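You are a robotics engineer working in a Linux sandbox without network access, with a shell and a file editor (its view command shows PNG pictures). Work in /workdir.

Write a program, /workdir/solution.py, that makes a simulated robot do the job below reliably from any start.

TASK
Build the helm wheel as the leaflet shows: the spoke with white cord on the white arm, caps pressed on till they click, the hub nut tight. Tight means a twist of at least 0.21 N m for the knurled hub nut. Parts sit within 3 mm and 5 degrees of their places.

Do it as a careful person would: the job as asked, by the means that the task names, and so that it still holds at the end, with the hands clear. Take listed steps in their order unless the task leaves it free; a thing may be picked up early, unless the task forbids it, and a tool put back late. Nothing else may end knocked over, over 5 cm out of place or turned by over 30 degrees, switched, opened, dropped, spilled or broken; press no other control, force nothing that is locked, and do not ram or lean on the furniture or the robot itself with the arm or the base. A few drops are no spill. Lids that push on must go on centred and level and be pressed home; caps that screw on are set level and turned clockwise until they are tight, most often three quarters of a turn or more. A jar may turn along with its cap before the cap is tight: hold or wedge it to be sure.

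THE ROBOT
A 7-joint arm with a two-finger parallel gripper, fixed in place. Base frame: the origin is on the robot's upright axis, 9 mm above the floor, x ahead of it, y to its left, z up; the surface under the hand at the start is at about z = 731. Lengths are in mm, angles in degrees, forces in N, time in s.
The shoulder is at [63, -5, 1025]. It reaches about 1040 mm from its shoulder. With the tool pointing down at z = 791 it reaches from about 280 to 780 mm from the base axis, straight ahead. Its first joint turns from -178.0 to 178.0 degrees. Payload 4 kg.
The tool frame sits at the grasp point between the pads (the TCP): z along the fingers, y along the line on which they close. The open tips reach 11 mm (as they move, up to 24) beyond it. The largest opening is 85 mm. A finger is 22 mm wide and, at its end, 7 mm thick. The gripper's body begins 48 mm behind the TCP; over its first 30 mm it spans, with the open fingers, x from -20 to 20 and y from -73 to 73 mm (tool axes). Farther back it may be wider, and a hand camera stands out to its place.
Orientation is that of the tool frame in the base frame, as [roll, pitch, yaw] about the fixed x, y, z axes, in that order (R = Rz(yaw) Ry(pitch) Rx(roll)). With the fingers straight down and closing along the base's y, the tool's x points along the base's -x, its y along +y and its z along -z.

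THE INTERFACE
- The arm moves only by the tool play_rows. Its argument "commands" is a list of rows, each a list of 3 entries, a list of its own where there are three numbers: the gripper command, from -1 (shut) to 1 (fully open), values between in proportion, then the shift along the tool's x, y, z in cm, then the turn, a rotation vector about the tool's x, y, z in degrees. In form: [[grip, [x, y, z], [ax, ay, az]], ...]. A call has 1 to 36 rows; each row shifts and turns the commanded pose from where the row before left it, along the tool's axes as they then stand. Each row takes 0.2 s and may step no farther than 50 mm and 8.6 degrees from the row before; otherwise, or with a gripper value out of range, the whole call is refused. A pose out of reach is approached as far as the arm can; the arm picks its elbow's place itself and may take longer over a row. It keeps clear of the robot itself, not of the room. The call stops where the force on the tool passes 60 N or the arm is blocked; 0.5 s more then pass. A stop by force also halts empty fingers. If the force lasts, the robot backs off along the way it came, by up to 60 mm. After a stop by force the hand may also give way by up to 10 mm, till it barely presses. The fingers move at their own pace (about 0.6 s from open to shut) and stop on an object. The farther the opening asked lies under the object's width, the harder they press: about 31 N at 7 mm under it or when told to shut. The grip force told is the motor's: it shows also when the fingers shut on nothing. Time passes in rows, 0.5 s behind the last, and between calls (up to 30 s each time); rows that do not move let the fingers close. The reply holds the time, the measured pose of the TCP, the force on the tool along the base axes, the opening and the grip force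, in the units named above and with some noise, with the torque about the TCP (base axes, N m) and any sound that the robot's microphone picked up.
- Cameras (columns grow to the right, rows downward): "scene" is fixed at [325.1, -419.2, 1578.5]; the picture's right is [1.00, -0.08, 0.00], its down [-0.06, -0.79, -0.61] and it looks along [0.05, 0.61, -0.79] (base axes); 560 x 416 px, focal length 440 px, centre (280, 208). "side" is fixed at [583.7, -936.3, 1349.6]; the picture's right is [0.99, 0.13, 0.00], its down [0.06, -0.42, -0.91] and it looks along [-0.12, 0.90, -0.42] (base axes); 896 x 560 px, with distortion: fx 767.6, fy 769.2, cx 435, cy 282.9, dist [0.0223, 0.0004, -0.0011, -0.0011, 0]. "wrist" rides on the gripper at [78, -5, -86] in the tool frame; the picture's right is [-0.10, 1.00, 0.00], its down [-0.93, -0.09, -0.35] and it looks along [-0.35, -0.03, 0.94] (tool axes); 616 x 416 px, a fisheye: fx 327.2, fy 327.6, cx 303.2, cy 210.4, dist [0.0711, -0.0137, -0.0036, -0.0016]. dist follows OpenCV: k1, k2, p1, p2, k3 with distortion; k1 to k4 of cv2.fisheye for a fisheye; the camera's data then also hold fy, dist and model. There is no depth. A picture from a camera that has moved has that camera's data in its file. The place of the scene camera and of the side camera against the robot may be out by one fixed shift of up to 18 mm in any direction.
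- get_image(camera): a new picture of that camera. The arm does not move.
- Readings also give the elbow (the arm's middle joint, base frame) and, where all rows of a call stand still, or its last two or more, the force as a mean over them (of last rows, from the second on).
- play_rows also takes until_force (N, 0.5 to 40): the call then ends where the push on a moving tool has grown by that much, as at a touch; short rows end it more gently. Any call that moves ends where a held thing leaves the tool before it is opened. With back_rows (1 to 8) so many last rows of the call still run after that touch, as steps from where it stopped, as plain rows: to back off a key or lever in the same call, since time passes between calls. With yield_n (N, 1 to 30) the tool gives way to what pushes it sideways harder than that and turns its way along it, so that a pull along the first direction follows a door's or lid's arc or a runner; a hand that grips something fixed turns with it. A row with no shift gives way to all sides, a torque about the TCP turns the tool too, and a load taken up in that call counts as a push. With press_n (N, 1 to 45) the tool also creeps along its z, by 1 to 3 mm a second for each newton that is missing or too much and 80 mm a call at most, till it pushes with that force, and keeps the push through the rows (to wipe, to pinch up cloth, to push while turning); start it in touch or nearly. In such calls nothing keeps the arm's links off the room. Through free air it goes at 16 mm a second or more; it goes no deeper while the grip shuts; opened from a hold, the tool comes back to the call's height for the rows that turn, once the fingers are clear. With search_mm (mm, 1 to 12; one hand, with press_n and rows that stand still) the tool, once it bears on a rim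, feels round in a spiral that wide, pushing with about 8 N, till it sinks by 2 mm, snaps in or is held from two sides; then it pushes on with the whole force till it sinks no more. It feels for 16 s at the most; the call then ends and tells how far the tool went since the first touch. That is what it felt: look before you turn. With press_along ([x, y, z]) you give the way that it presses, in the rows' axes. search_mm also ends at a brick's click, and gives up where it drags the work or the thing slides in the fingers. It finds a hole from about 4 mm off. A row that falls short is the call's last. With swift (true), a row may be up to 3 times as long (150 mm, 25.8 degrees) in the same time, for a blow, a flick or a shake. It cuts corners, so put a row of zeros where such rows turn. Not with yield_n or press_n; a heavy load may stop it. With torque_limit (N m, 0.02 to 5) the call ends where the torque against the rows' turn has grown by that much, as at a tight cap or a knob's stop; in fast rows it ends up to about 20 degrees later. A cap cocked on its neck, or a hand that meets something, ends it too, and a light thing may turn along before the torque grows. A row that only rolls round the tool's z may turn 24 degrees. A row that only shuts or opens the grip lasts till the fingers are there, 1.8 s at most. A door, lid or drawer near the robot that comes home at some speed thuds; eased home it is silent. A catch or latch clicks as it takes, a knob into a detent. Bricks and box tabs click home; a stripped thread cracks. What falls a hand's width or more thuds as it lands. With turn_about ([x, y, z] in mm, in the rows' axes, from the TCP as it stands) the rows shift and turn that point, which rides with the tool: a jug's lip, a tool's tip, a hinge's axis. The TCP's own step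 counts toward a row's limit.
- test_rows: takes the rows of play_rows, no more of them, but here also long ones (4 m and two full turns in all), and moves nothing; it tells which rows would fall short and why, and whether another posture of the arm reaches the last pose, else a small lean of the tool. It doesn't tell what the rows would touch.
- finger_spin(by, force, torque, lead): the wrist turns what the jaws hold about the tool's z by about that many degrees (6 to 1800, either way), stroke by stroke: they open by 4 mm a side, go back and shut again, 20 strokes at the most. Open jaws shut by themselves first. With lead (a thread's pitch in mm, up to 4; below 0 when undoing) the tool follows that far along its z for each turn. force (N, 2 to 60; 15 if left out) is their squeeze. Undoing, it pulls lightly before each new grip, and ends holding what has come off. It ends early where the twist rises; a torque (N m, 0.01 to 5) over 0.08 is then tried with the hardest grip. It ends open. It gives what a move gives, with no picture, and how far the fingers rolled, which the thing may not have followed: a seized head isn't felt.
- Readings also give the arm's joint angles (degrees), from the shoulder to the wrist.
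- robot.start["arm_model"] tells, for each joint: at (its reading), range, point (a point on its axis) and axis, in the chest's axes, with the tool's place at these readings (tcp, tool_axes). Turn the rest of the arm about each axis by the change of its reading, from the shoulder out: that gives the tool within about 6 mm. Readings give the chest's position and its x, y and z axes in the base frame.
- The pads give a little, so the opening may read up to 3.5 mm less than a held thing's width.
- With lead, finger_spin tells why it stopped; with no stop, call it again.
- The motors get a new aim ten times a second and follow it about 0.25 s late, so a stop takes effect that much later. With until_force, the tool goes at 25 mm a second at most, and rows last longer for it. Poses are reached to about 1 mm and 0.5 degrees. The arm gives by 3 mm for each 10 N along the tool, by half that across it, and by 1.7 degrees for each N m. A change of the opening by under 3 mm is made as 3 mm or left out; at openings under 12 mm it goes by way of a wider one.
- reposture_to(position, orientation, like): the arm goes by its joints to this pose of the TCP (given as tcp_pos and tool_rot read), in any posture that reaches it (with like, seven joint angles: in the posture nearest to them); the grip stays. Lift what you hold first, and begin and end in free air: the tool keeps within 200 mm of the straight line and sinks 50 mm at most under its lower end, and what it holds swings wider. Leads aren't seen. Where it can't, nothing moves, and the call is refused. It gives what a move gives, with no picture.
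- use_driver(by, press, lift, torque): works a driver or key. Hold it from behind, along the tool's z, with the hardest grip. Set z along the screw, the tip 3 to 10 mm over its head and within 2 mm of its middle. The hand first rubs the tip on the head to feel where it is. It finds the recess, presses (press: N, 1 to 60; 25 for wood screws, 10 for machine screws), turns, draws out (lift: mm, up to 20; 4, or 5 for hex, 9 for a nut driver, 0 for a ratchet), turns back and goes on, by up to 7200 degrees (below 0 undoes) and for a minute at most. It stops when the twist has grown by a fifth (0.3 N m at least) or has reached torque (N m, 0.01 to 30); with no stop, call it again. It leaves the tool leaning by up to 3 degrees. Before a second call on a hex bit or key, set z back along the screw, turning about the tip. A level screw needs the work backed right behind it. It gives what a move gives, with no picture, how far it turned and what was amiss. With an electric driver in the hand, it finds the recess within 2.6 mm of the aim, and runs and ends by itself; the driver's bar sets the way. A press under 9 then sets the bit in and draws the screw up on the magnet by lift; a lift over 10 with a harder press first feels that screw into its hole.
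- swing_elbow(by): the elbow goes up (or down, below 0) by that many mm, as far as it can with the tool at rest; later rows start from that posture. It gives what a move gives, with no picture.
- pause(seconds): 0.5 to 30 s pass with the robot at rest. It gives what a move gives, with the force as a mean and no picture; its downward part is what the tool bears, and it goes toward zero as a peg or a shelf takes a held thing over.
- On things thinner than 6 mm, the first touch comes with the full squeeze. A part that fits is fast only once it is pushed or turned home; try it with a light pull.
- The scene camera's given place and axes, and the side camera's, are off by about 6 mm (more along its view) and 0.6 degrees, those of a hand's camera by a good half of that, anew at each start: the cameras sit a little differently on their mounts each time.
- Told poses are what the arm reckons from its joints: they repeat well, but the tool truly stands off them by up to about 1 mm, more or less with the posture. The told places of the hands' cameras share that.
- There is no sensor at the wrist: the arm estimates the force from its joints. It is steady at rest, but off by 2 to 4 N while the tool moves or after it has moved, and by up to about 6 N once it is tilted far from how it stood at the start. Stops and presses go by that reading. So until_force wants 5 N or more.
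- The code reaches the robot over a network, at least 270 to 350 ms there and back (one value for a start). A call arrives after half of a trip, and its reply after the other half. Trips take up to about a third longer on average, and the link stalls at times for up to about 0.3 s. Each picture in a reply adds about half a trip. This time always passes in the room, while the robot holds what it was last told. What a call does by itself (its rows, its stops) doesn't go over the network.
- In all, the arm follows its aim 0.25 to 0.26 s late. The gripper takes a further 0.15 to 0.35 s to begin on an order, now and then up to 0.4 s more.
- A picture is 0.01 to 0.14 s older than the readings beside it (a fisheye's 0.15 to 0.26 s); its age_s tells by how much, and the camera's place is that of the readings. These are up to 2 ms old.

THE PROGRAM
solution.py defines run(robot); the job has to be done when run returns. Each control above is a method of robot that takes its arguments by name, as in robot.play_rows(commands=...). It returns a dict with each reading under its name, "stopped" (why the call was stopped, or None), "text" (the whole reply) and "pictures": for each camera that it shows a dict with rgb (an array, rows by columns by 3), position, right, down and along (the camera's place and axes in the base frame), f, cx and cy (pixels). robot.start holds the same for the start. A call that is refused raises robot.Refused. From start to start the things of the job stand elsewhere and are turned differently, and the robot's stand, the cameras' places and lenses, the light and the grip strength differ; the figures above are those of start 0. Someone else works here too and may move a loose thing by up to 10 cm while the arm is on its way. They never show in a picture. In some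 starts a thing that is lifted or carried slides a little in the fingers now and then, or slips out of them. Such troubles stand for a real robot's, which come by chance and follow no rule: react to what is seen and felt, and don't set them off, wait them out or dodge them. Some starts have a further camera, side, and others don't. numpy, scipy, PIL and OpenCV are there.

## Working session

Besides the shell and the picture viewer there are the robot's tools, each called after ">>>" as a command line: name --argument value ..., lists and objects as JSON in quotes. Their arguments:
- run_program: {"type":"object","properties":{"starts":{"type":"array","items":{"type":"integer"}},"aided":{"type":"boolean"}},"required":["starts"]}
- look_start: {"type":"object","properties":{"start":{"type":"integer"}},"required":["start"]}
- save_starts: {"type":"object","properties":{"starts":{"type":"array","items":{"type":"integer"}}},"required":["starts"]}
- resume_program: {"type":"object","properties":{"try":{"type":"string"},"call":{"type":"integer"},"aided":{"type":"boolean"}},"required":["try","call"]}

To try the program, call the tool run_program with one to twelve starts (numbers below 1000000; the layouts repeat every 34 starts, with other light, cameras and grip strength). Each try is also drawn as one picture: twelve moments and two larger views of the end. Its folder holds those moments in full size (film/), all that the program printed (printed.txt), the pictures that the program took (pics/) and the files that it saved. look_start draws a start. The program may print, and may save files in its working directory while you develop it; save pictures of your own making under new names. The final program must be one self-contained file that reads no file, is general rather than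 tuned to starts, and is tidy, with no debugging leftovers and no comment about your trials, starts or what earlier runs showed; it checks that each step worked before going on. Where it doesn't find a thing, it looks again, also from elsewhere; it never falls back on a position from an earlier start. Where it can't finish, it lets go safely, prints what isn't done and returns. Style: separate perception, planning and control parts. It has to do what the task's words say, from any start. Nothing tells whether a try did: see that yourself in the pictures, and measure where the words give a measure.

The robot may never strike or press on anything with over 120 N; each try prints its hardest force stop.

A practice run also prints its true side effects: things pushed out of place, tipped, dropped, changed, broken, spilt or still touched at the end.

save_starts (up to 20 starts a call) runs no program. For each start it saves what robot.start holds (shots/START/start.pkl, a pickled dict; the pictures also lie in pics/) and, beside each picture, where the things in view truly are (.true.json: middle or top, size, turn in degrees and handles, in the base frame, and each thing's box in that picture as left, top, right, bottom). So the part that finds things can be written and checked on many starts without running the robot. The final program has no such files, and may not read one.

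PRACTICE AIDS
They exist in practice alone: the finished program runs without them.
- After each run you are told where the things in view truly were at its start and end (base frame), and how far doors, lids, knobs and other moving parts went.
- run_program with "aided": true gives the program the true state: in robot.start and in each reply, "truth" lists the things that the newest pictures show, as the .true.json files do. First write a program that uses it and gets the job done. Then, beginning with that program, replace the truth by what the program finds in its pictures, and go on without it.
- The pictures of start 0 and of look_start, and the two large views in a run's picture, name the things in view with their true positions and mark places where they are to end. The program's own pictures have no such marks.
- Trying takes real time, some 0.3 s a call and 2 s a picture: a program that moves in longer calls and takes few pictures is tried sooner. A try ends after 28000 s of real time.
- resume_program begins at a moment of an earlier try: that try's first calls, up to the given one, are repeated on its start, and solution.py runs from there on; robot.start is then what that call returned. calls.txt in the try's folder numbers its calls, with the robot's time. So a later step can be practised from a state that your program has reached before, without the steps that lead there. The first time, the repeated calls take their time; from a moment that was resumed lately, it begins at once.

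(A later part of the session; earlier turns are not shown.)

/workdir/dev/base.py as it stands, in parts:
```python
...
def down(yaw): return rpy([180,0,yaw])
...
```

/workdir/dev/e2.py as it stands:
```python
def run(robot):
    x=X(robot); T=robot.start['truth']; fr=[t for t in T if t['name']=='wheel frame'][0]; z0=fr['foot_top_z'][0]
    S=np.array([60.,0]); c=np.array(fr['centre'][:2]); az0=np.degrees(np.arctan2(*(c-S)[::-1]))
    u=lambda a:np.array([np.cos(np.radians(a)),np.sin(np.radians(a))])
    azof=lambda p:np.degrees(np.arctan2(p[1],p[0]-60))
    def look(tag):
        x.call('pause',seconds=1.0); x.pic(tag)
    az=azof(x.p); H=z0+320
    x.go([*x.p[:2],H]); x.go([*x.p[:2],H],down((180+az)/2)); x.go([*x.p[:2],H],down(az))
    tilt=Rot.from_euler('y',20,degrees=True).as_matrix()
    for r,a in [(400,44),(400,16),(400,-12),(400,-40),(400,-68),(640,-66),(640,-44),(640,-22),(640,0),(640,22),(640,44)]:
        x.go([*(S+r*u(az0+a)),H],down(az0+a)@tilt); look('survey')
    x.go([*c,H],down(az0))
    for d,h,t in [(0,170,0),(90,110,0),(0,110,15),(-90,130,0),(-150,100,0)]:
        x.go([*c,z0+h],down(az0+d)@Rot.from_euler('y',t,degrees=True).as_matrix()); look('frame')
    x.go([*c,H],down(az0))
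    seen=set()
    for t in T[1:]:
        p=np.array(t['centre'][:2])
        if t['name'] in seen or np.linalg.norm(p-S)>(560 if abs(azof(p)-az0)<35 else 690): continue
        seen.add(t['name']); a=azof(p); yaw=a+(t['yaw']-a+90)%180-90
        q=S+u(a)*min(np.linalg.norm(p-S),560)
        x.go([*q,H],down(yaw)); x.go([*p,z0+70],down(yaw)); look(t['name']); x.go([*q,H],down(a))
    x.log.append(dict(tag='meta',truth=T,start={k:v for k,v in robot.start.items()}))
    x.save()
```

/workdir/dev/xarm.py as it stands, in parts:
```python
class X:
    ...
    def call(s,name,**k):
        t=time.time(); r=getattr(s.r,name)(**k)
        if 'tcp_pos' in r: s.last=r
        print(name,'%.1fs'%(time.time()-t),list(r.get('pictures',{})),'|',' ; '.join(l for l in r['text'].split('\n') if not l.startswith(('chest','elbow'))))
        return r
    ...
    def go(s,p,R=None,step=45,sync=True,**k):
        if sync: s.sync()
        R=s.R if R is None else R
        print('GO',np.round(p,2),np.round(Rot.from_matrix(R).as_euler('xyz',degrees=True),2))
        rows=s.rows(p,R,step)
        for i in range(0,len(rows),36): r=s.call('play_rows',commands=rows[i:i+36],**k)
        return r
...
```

View /workdir/tmp/a.png

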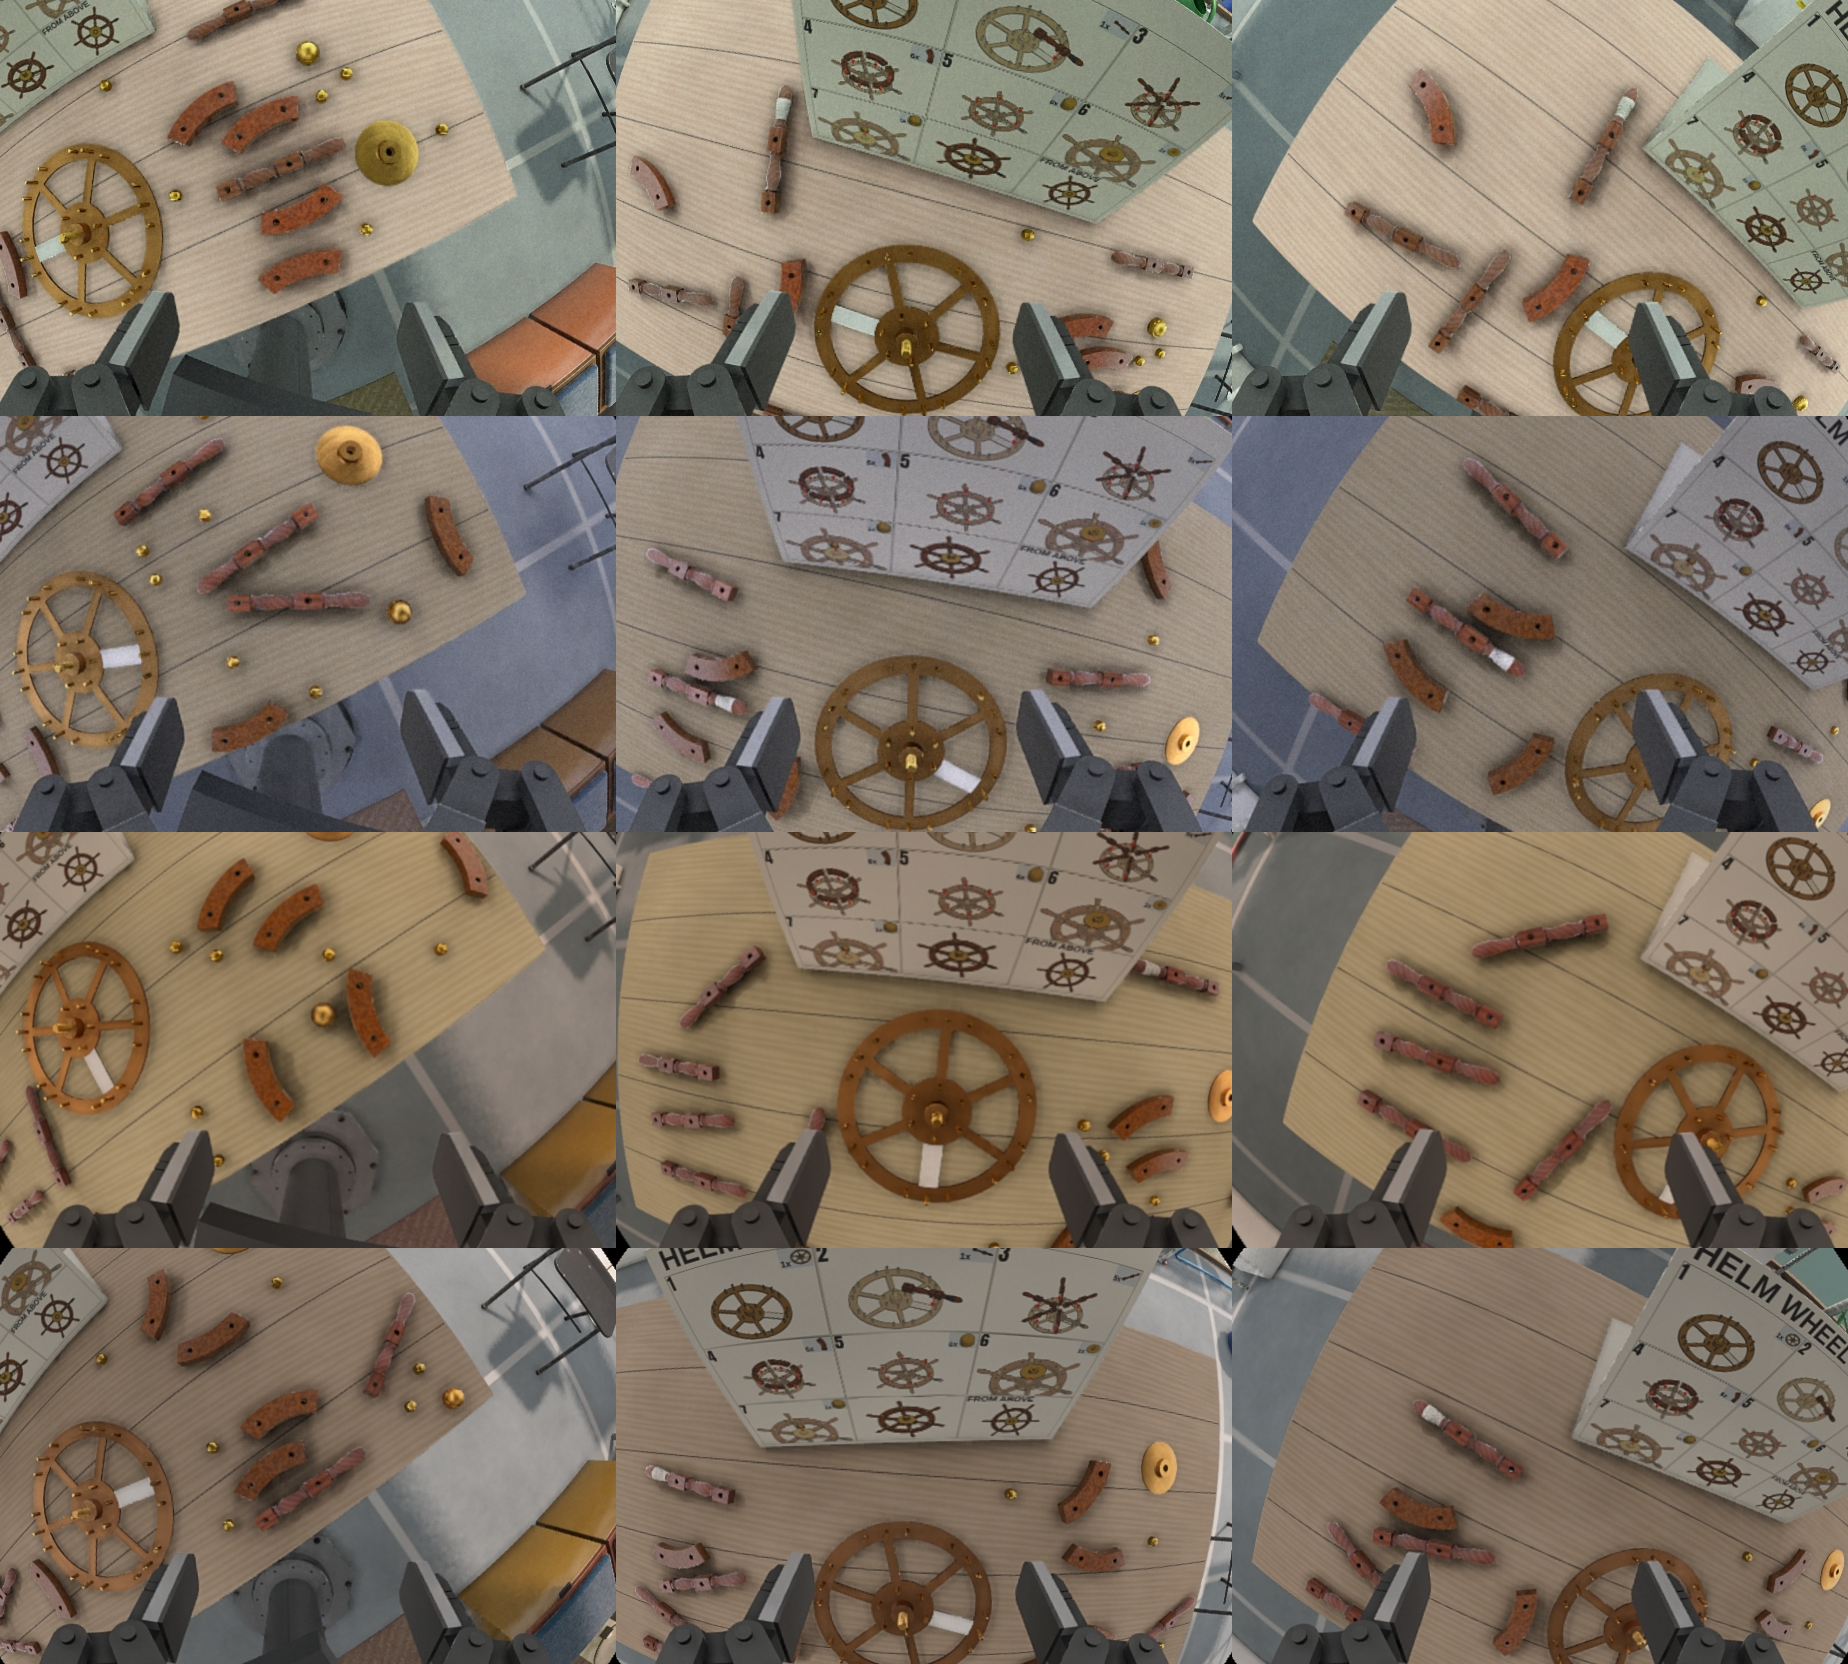

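```bash
cd /workdir; python3 - <<'E'
s=open('dev/e2.py').read()
s=s.replace("    x.go([*c,H],down(az0))\n    seen","""    print('== TEST')
    for yaw in (0,70):
        P=np.array([*(c+u(az0+yaw+180)*100),z0+100]); R=down(az0+yaw)
        x.go(P,R)
        for k in range(5): x.go(P,R)
        x.call('pause',seconds=.5)
        x.go(P-[0,0,30],R,step=3); x.go(P-[0,0,30],R); x.go(P,R,step=3)
    print('== SMALL')
    for d in (0,0,.03,.03,.03,.03,-.03,-.03,-.03,-.03,.1,.1,-.1,-.1): x.call('play_rows',commands=[[1,[d,0,0],[0,0,0]]])
    print('== END')
    x.go([*c,H],down(az0))
    seen""")
s="_f=open('out.txt','w')\ndef print(*a): _f.write(' '.join(map(str,a))+'\\n'); _f.flush()\n"+s
open('dev/e3.py','w').write(s)
E
cat dev/base.py dev/xarm.py dev/e3.py > solution.py
```

```text
(no output)
```

>>> run_program --starts '[4,9,14,16,18,27,31,32]' --aided true

```text
start 4: the program ran to its end; ended at 170 s after 102 calls; force stops 0; side effects: none; picture: runs/006_start4/film.png
truly, at the start (base frame, mm): wheel frame middle [387.0, 464.0, 775.0], turned 124.0 degrees; king spoke middle [169.0, 577.0, 758.0], turned 116.0 degrees; spoke middle [484.0, 219.0, 758.0], turned -118.0 degrees; spoke middle [95.0, 580.0, 758.0], turned -61.0 degrees; spoke middle [202.0, 624.0, 758.0], turned 120.0 degrees; spoke middle [236.0, 678.0, 758.0], turned -41.0 degrees; spoke middle [436.0, 762.0, 758.0], turned -133.0 degrees; rim piece middle [479.0, 8.0, 758.0], turned -52.0 degrees; rim piece middle [51.0, 517.0, 758.0], turned 109.0 degrees; rim piece middle [558.0, 87.0, 758.0], turned -29.0 degrees; rim piece middle [605.0, 132.0, 758.0], turned -54.0 degrees; rim piece middle [607.0, 252.0, 758.0], turned -70.0 degrees; rim piece middle [736.0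, 213.0, 758.0], turned -88.0 degrees; hub plate middle [755.0, 33.0, 756.0], turned 93.0 degrees; pin cap middle [370.0, 127.0, 755.0], turned 41.0 degrees; pin cap middle [631.0, 29.0, 755.0], turned 163.0 degrees
truly, at the end (base frame, mm): wheel frame middle [387.0, 464.0, 775.0], turned 124.0 degrees; king spoke middle [169.0, 577.0, 758.0], turned 116.0 degrees; spoke middle [484.0, 219.0, 758.0], turned -118.0 degrees; spoke middle [95.0, 580.0, 758.0], turned -61.0 degrees; spoke middle [202.0, 624.0, 758.0], turned 120.0 degrees; spoke middle [236.0, 678.0, 758.0], turned -41.0 degrees; spoke middle [436.0, 762.0, 758.0], turned -133.0 degrees; rim piece middle [479.0, 8.0, 758.0], turned -52.0 degrees; rim piece middle [51.0, 517.0, 758.0], turned 109.0 degrees; rim piece middle [558.0, 87.0, 758.0], turned -29.0 degrees; rim piece middle [605.0, 132.0, 758.0], turned -54.0 degrees; rim piece middle [607.0, 252.0, 758.0], turned -70.0 degrees; rim piece middle [736.0, 213.0, 758.0], turned -88.0 degrees; hub plate middle [755.0, 33.0, 756.0], turned 93.0 degrees; pin cap middle [370.0, 127.0, 755.0], turned 41.0 degrees; pin cap middle [631.0, 29.0, 755.0], turned 163.0 degrees

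start 9: the program ran to its end; ended at 175 s after 102 calls; force stops 0; side effects: none; picture: runs/006_start9/film.png
truly, at the start (base frame, mm): wheel frame middle [386.0, 69.0, 759.0], turned 178.0 degrees; king spoke middle [729.0, 349.0, 742.0], turned -50.0 degrees; spoke middle [708.0, -364.0, 742.0], turned -100.0 degrees; spoke middle [375.0, 347.0, 742.0], turned -95.0 degrees; spoke middle [449.0, 400.0, 742.0], turned 89.0 degrees; spoke middle [334.0, 353.0, 742.0], turned 86.0 degrees; spoke middle [633.0, 155.0, 742.0], turned 81.0 degrees; rim piece middle [330.0, -531.0, 742.0], turned -156.0 degrees; rim piece middle [358.0, -292.0, 742.0], turned -88.0 degrees; rim piece middle [479.0, -342.0, 742.0], turned 174.0 degrees; rim piece middle [317.0, -189.0, 742.0], turned 10.0 degrees; rim piece middle [518.0, -229.0, 742.0], turned 90.0 degrees; rim piece middle [515.0, 326.0, 742.0], turned 101.0 degrees; hub plate middle [514.0, -547.0, 740.0], turned 174.0 degrees; pin cap middle [298.0, -296.0, 739.0], turned -172.0 degrees; pin cap middle [545.0, -298.0, 739.0], turned -91.0 degrees
truly, at the end (base frame, mm): wheel frame middle [386.0, 69.0, 759.0], turned 178.0 degrees; king spoke middle [729.0, 349.0, 742.0], turned -50.0 degrees; spoke middle [708.0, -364.0, 742.0], turned -100.0 degrees; spoke middle [375.0, 347.0, 742.0], turned -95.0 degrees; spoke middle [449.0, 400.0, 742.0], turned 89.0 degrees; spoke middle [334.0, 353.0, 742.0], turned 86.0 degrees; spoke middle [633.0, 155.0, 742.0], turned 81.0 degrees; rim piece middle [350.0, -480.0, 742.0], turned -157.0 degrees; rim piece middle [358.0, -292.0, 742.0], turned -88.0 degrees; rim piece middle [479.0, -342.0, 742.0], turned 174.0 degrees; rim piece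 middle [317.0, -189.0, 742.0], turned 10.0 degrees; rim piece middle [518.0, -229.0, 742.0], turned 90.0 degrees; rim piece middle [515.0, 326.0, 742.0], turned 101.0 degrees; hub plate middle [514.0, -547.0, 740.0], turned 174.0 degrees; pin cap middle [298.0, -296.0, 739.0], turned -172.0 degrees; pin cap middle [545.0, -298.0, 739.0], turned -91.0 degrees

start 14: the program ran to its end; ended at 172 s after 102 calls; force stops 0; side effects: none; picture: runs/006_start14/film.png
truly, at the start (base frame, mm): wheel frame middle [328.0, 512.0, 762.0], turned -129.0 degrees; king spoke middle [170.0, 715.0, 745.0], turned -34.0 degrees; spoke middle [592.0, 274.0, 745.0], turned -25.0 degrees; spoke middle [24.0, 665.0, 745.0], turned 150.0 degrees; spoke middle [548.0, 226.0, 745.0], turned -29.0 degrees; spoke middle [119.0, 652.0, 745.0], turned -39.0 degrees; spoke middle [187.0, 761.0, 745.0], turned -37.0 degrees; rim piece middle [531.0, 400.0, 745.0], turned 45.0 degrees; rim piece middle [558.0, 140.0, 745.0], turned -57.0 degrees; rim piece middle [739.0, -12.0, 745.0], turned 123.0 degrees; rim piece middle [216.0, 837.0, 745.0], turned -32.0 degrees; rim piece middle [-69.0, 608.0, 745.0], turned -69.0 degrees; rim piece middle [814.0, 383.0, 745.0], turned 68.0 degrees; hub plate middle [747.0, 167.0, 743.0], turned -125.0 degrees; pin cap middle [555.0, 20.0, 742.0], turned 149.0 degrees; pin cap middle [512.0, 35.0, 742.0], turned 138.0 degrees
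truly, at the end (base frame, mm): wheel frame middle [328.0, 512.0, 762.0], turned -129.0 degrees; king spoke middle [170.0, 715.0, 745.0], turned -34.0 degrees; spoke middle [592.0, 274.0, 745.0], turned -25.0 degrees; spoke middle [24.0, 665.0, 745.0], turned 150.0 degrees; spoke middle [548.0, 226.0, 745.0], turned -29.0 degrees; spoke middle [119.0, 652.0, 745.0], turned -39.0 degrees; spoke middle [187.0, 761.0, 745.0], turned -37.0 degrees; rim piece middle [531.0, 400.0, 745.0], turned 45.0 degrees; rim piece middle [558.0, 140.0, 745.0], turned -57.0 degrees; rim piece middle [739.0, -12.0, 745.0], turned 123.0 degrees; rim piece middle [216.0, 837.0, 745.0], turned -32.0 degrees; rim piece middle [-69.0, 608.0, 745.0], turned -69.0 degrees; rim piece middle [814.0, 383.0, 745.0], turned 68.0 degrees; hub plate middle [747.0, 167.0, 743.0], turned -125.0 degrees; pin cap middle [555.0, 20.0, 742.0], turned 149.0 degrees; pin cap middle [512.0, 35.0, 742.0], turned 138.0 degrees

start 16: the program ran to its end; ended at 184 s after 112 calls; force stops 0; side effects: none; picture: runs/006_start16/film.png
truly, at the start (base frame, mm): wheel frame middle [392.0, 32.0, 760.0], turned 22.0 degrees; king spoke middle [405.0, 425.0, 743.0], turned 160.0 degrees; spoke middle [685.0, -343.0, 743.0], turned 90.0 degrees; spoke middle [354.0, -266.0, 743.0], turned -106.0 degrees; spoke middle [295.0, -196.0, 743.0], turned 80.0 degrees; spoke middle [572.0, -1.0, 743.0], turned -82.0 degrees; spoke middle [519.0, 428.0, 743.0], turned -71.0 degrees; rim piece middle [621.0, 444.0, 743.0], turned 96.0 degrees; rim piece middle [518.0, 213.0, 743.0], turned -173.0 degrees; rim piece middle [313.0, 213.0, 743.0], turned 172.0 degrees; rim piece middle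 [633.0, -196.0, 743.0], turned -160.0 degrees; rim piece middle [481.0, -162.0, 743.0], turned 1.0 degrees; rim piece middle [262.0, 490.0, 743.0], turned 79.0 degrees; hub plate middle [400.0, -417.0, 741.0], turned 4.0 degrees; pin cap middle [517.0, -361.0, 740.0], turned 172.0 degrees; pin cap middle [442.0, -312.0, 740.0], turned -101.0 degrees
truly, at the end (base frame, mm): wheel frame middle [392.0, 32.0, 760.0], turned 22.0 degrees; king spoke middle [405.0, 425.0, 743.0], turned 160.0 degrees; spoke middle [685.0, -343.0, 743.0], turned 90.0 degrees; spoke middle [354.0, -266.0, 743.0], turned -106.0 degrees; spoke middle [295.0, -196.0, 743.0], turned 80.0 degrees; spoke middle [572.0, -1.0, 743.0], turned -82.0 degrees; spoke middle [519.0, 428.0, 743.0], turned -71.0 degrees; rim piece middle [621.0, 444.0, 743.0], turned 96.0 degrees; rim piece middle [518.0, 213.0, 743.0], turned -173.0 degrees; rim piece middle [313.0, 213.0, 743.0], turned 172.0 degrees; rim piece middle [633.0, -196.0, 743.0], turned -160.0 degrees; rim piece middle [481.0, -162.0, 743.0], turned 1.0 degrees; rim piece middle [262.0, 490.0, 743.0], turned 79.0 degrees; hub plate middle [400.0, -417.0, 741.0], turned 4.0 degrees; pin cap middle [517.0, -361.0, 740.0], turned 172.0 degrees; pin cap middle [442.0, -312.0, 740.0], turned -101.0 degrees

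start 18: the program ran to its end; ended at 169 s after 112 calls; force stops 0; side effects: none; picture: runs/006_start18/film.png
truly, at the start (base frame, mm): wheel frame middle [474.0, 81.0, 763.0], turned 103.0 degrees; king spoke middle [414.0, 497.0, 746.0], turned -86.0 degrees; spoke middle [284.0, 424.0, 746.0], turned 85.0 degrees; spoke middle [327.0, 421.0, 746.0], turned -99.0 degrees; spoke middle [382.0, 408.0, 746.0], turned -86.0 degrees; spoke middle [423.0, -242.0, 746.0], turned -102.0 degrees; spoke middle [648.0, -225.0, 746.0], turned -180.0 degrees; rim piece middle [473.0, -384.0, 746.0], turned 106.0 degrees; rim piece middle [304.0, -248.0, 746.0], turned 100.0 degrees; rim piece middle [490.0, 385.0, 746.0], turned 125.0 degrees; rim piece middle [553.0, -375.0, 746.0], turned 95.0 degrees; rim piece middle [611.0, 454.0, 746.0], turned -80.0 degrees; rim piece middle [691.0, -369.0, 746.0], turned -75.0 degrees; hub plate middle [356.0, -446.0, 744.0], turned -180.0 degrees; pin cap middle [273.0, -43.0, 743.0], turned 30.0 degrees; pin cap middle [387.0, -167.0, 743.0], turned 33.0 degrees
truly, at the end (base frame, mm): wheel frame middle [474.0, 81.0, 763.0], turned 103.0 degrees; king spoke middle [414.0, 497.0, 746.0], turned -86.0 degrees; spoke middle [284.0, 424.0, 746.0], turned 85.0 degrees; spoke middle [327.0, 421.0, 746.0], turned -99.0 degrees; spoke middle [382.0, 408.0, 746.0], turned -86.0 degrees; spoke middle [423.0, -242.0, 746.0], turned -102.0 degrees; spoke middle [648.0, -225.0, 746.0], turned -180.0 degrees; rim piece middle [473.0, -384.0, 746.0], turned 106.0 degrees; rim piece middle [304.0, -248.0, 746.0], turned 100.0 degrees; rim piece middle [490.0, 385.0, 746.0], turned 125.0 degrees; rim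 piece middle [553.0, -375.0, 746.0], turned 95.0 degrees; rim piece middle [611.0, 454.0, 746.0], turned -80.0 degrees; rim piece middle [691.0, -369.0, 746.0], turned -75.0 degrees; hub plate middle [356.0, -446.0, 744.0], turned -180.0 degrees; pin cap middle [273.0, -43.0, 743.0], turned 30.0 degrees; pin cap middle [387.0, -167.0, 743.0], turned 33.0 degrees

start 27: the program ran to its end; ended at 148 s after 102 calls; force stops 0; side effects: none; picture: runs/006_start27/film.png
truly, at the start (base frame, mm): wheel frame middle [444.0, -92.0, 768.0], turned -106.0 degrees; king spoke middle [737.0, -455.0, 751.0], turned 17.0 degrees; spoke middle [297.0, 40.0, 751.0], turned -95.0 degrees; spoke middle [471.0, 169.0, 751.0], turned 157.0 degrees; spoke middle [524.0, 70.0, 751.0], turned 172.0 degrees; spoke middle [551.0, 286.0, 751.0], turned 78.0 degrees; spoke middle [609.0, 183.0, 751.0], turned -112.0 degrees; rim piece middle [214.0, -426.0, 751.0], turned 80.0 degrees; rim piece middle [292.0, -407.0, 751.0], turned -107.0 degrees; rim piece middle [356.0, -275.0, 751.0], turned -1.0 degrees; rim piece middle [501.0, -441.0, 751.0], turned -104.0 degrees; rim piece middle [474.0, -323.0, 751.0], turned 11.0 degrees; rim piece middle [337.0, 299.0, 751.0], turned -78.0 degrees; hub plate middle [363.0, -628.0, 749.0], turned -129.0 degrees; pin cap middle [651.0, -530.0, 748.0], turned 46.0 degrees; pin cap middle [381.0, -391.0, 748.0], turned -79.0 degrees
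truly, at the end (base frame, mm): wheel frame middle [444.0, -92.0, 768.0], turned -106.0 degrees; king spoke middle [737.0, -455.0, 751.0], turned 17.0 degrees; spoke middle [297.0, 40.0, 751.0], turned -95.0 degrees; spoke middle [471.0, 169.0, 751.0], turned 157.0 degrees; spoke middle [524.0, 70.0, 751.0], turned 172.0 degrees; spoke middle [551.0, 286.0, 751.0], turned 78.0 degrees; spoke middle [609.0, 183.0, 751.0], turned -112.0 degrees; rim piece middle [214.0, -426.0, 751.0], turned 80.0 degrees; rim piece middle [292.0, -407.0, 751.0], turned -107.0 degrees; rim piece middle [356.0, -275.0, 751.0], turned -1.0 degrees; rim piece middle [501.0, -441.0, 751.0], turned -104.0 degrees; rim piece middle [474.0, -323.0, 751.0], turned 11.0 degrees; rim piece middle [337.0, 299.0, 751.0], turned -78.0 degrees; hub plate middle [363.0, -628.0, 749.0], turned -129.0 degrees; pin cap middle [651.0, -530.0, 748.0], turned 46.0 degrees; pin cap middle [381.0, -391.0, 748.0], turned -79.0 degrees

start 31: the program ran to its end; ended at 188 s after 107 calls; force stops 0; side effects: none; picture: runs/006_start31/film.png
truly, at the start (base frame, mm): wheel frame middle [539.0, 17.0, 767.0], turned 125.0 degrees; king spoke middle [524.0, 416.0, 750.0], turned 84.0 degrees; spoke middle [322.0, 330.0, 750.0], turned 98.0 degrees; spoke middle [407.0, 384.0, 750.0], turned -70.0 degrees; spoke middle [446.0, 501.0, 750.0], turned -97.0 degrees; spoke middle [614.0, 409.0, 750.0], turned -82.0 degrees; spoke middle [703.0, 339.0, 750.0], turned -113.0 degrees; rim piece middle [385.0, -297.0, 750.0], turned -95.0 degrees; rim piece middle [332.0, -101.0, 750.0], turned -85.0 degrees; rim piece middle [441.0, -264.0, 750.0], turned -75.0 degrees; rim piece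 middle [537.0, -244.0, 750.0], turned -92.0 degrees; rim piece middle [624.0, -292.0, 750.0], turned -32.0 degrees; rim piece middle [752.0, -266.0, 750.0], turned 113.0 degrees; hub plate middle [604.0, -505.0, 748.0], turned 2.0 degrees; pin cap middle [433.0, -358.0, 747.0], turned -147.0 degrees; pin cap middle [504.0, -500.0, 747.0], turned 131.0 degrees
truly, at the end (base frame, mm): wheel frame middle [539.0, 17.0, 767.0], turned 125.0 degrees; king spoke middle [524.0, 416.0, 750.0], turned 84.0 degrees; spoke middle [322.0, 330.0, 750.0], turned 98.0 degrees; spoke middle [407.0, 384.0, 750.0], turned -70.0 degrees; spoke middle [446.0, 501.0, 750.0], turned -97.0 degrees; spoke middle [614.0, 409.0, 750.0], turned -82.0 degrees; spoke middle [703.0, 339.0, 750.0], turned -113.0 degrees; rim piece middle [385.0, -297.0, 750.0], turned -95.0 degrees; rim piece middle [332.0, -101.0, 750.0], turned -85.0 degrees; rim piece middle [441.0, -264.0, 750.0], turned -75.0 degrees; rim piece middle [537.0, -244.0, 750.0], turned -92.0 degrees; rim piece middle [624.0, -292.0, 750.0], turned -32.0 degrees; rim piece middle [752.0, -266.0, 750.0], turned 113.0 degrees; hub plate middle [604.0, -505.0, 748.0], turned 2.0 degrees; pin cap middle [433.0, -358.0, 747.0], turned -147.0 degrees; pin cap middle [504.0, -500.0, 747.0], turned 131.0 degrees

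start 32: the program ran to its end; ended at 158 s after 107 calls; force stops 0; side effects: none; picture: runs/006_start32/film.png
truly, at the start (base frame, mm): wheel frame middle [458.0, -107.0, 776.0], turned -98.0 degrees; king spoke middle [591.0, -503.0, 759.0], turned -141.0 degrees; spoke middle [453.0, -413.0, 759.0], turned -108.0 degrees; spoke middle [544.0, 253.0, 759.0], turned -81.0 degrees; spoke middle [319.0, 142.0, 759.0], turned -75.0 degrees; spoke middle [511.0, 112.0, 759.0], turned 169.0 degrees; spoke middle [463.0, 257.0, 759.0], turned -99.0 degrees; rim piece middle [249.0, -329.0, 759.0], turned -98.0 degrees; rim piece middle [316.0, -374.0, 759.0], turned -98.0 degrees; rim piece middle [321.0, 373.0, 759.0], turned 85.0 degrees; rim piece middle [593.0, -297.0, 759.0], turned 160.0 degrees; rim piece middle [450.0, -584.0, 759.0], turned 101.0 degrees; rim piece middle [703.0, 256.0, 759.0], turned -150.0 degrees; hub plate middle [355.0, -556.0, 757.0], turned 153.0 degrees; pin cap middle [294.0, -284.0, 756.0], turned 104.0 degrees; pin cap middle [358.0, -287.0, 756.0], turned 42.0 degrees
truly, at the end (base frame, mm): wheel frame middle [458.0, -107.0, 776.0], turned -98.0 degrees; king spoke middle [591.0, -503.0, 759.0], turned -141.0 degrees; spoke middle [453.0, -413.0, 759.0], turned -108.0 degrees; spoke middle [544.0, 253.0, 759.0], turned -81.0 degrees; spoke middle [319.0, 142.0, 759.0], turned -75.0 degrees; spoke middle [511.0, 112.0, 759.0], turned 169.0 degrees; spoke middle [463.0, 257.0, 759.0], turned -99.0 degrees; rim piece middle [249.0, -329.0, 759.0], turned -98.0 degrees; rim piece middle [316.0, -374.0, 759.0], turned -98.0 degrees; rim piece middle [321.0, 373.0, 759.0], turned 85.0 degrees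; rim piece middle [593.0, -297.0, 759.0], turned 160.0 degrees; rim piece middle [450.0, -584.0, 759.0], turned 101.0 degrees; rim piece middle [703.0, 256.0, 759.0], turned -150.0 degrees; hub plate middle [355.0, -556.0, 757.0], turned 153.0 degrees; pin cap middle [294.0, -284.0, 756.0], turned 104.0 degrees; pin cap middle [358.0, -287.0, 756.0], turned 42.0 degrees
```

```bash
cd /workdir; for s in 4 9 14 16 18 27 31 32; do cp runs/006_start$s/log.pkl data/s$s.pkl; done; rm runs/*/log.pkl; python3 - <<'E'
import re,numpy as np
for s in (4,16):
    t=open(f'runs/006_start{s}/out.txt').read().split('== TEST')[1].split('== END')[0]
    for l in t.split('\n'):
        if l.startswith('GO'): g=np.array(list(map(float,re.findall(r'-?\d+\.?\d*',l))))
        elif 'tcp_pos' in l:
            p=np.array(eval(re.search(r'tcp_pos: (\[.*?\])',l)[1])+eval(re.search(r'tool_rot: (\[.*?\])',l)[1]))
            print(' '.join('%.1f'%v for v in (p-g+180)%360-180),end=' | ')
        else: print('\n',l)
E
```

```text
 
-0.6 0.4 0.0 0.4 -0.1 0.1 | 0.1 0.3 0.2 -0.2 0.0 -0.1 | -0.1 0.5 0.1 0.0 0.0 -0.2 | 0.0 -1.0 -0.2 0.0 -0.1 0.3 | -0.1 -0.1 -0.3 0.3 0.2 -0.2 | -0.3 0.0 -0.4 -0.1 -0.1 -0.2 | -0.2 -0.1 -0.4 0.0 -0.1 -0.2 | 0.2 -0.1 0.2 0.0 0.0 0.3 | 0.3 0.0 0.5 0.0 -0.1 0.3 | -0.3 0.4 -0.4 0.0 0.0 -0.2 | 0.3 -0.5 -0.6 0.2 0.3 0.1 | -0.1 -0.3 0.9 -0.1 -0.1 -0.0 | -0.1 0.8 -0.5 0.0 -0.1 -0.0 | -0.1 -0.4 -0.2 -0.1 -0.1 -0.0 | -0.2 -0.0 1.2 0.2 0.3 -0.0 | 0.7 0.3 -1.2 0.0 -0.1 -0.0 | 0.7 0.3 -1.1 -0.1 -0.1 -0.0 | -0.8 -1.0 -0.2 0.0 -0.1 -0.0 | 0.5 0.4 0.2 -0.1 -0.1 -0.0 | -0.3 -0.1 0.4 0.2 0.3 -0.0 | 
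 == SMALL
-0.3 -0.0 0.3 0.1 0.3 -0.0 | -0.3 -0.0 0.3 0.1 0.3 -0.0 | -0.3 -0.0 0.3 0.1 0.3 -0.0 | -0.3 -0.0 0.3 0.1 0.3 -0.0 | -1.7 1.1 0.1 0.1 0.3 -0.0 | -1.5 1.0 0.1 0.1 0.3 -0.0 | -1.5 1.0 0.1 0.1 0.3 -0.0 | -1.5 1.0 0.1 0.1 0.3 -0.0 | -0.3 -0.1 0.4 0.1 0.3 -0.0 | -0.3 -0.1 0.3 0.1 0.3 -0.0 | -1.4 1.1 0.2 0.1 0.3 -0.0 | -1.5 2.3 0.2 0.1 0.3 -0.0 | -1.1 0.8 0.1 0.1 0.3 -0.0 | -0.4 -0.2 0.2 0.1 0.3 -0.0 | 
 

 
-1.0 0.7 0.4 0.4 -0.1 0.1 | 0.2 -0.1 0.0 -0.1 0.2 -0.1 | 0.1 -0.0 0.1 -0.1 0.2 -0.1 | -0.1 0.1 0.1 -0.3 -0.2 -0.1 | 0.5 -0.4 -0.8 0.4 0.0 -0.1 | -0.8 0.7 0.2 -0.3 -0.2 -0.1 | -0.8 0.6 0.1 -0.3 -0.2 -0.1 | 1.6 -0.2 0.5 0.0 0.4 0.4 | -0.7 0.2 0.2 0.2 -0.4 -0.0 | 0.3 -0.8 0.3 -0.1 -0.1 -0.0 | 0.1 0.4 0.0 0.3 0.0 -0.0 | -0.1 0.6 0.0 0.2 0.0 -0.2 | -1.0 -0.4 -0.1 -0.3 0.1 0.3 | 1.0 0.1 0.2 0.2 0.0 -0.2 | -0.6 -0.2 -0.2 0.2 0.0 -0.2 | 0.0 0.1 -0.1 -0.3 0.1 0.3 | 0.0 0.1 -0.2 -0.3 0.1 0.3 | -0.6 0.4 -0.5 0.2 0.0 -0.2 | 0.2 -0.4 0.1 -0.2 -0.3 0.2 | 0.4 -0.5 0.6 -0.2 0.2 -0.2 | 
 == SMALL
0.2 -0.5 0.1 -0.1 0.3 -0.2 | 0.2 -0.5 0.2 -0.1 0.3 -0.2 | 0.2 -0.5 0.2 -0.1 0.3 -0.2 | 0.7 0.4 0.2 -0.1 0.3 -0.2 | 0.7 0.4 0.2 -0.1 0.3 -0.2 | 0.7 0.4 0.2 -0.1 0.3 -0.2 | 0.7 0.4 0.2 -0.1 0.3 -0.2 | 0.7 0.4 0.2 -0.1 0.3 -0.2 | 0.7 0.4 0.2 -0.1 0.3 -0.2 | 0.6 0.0 0.2 -0.1 0.3 -0.2 | 0.5 0.0 0.2 -0.1 0.3 -0.2 | 1.2 1.4 0.1 -0.1 0.3 -0.2 | 0.6 0.5 0.1 -0.1 0.2 -0.2 | 0.2 -0.4 0.1 -0.1 0.2 -0.2 | 
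 
```

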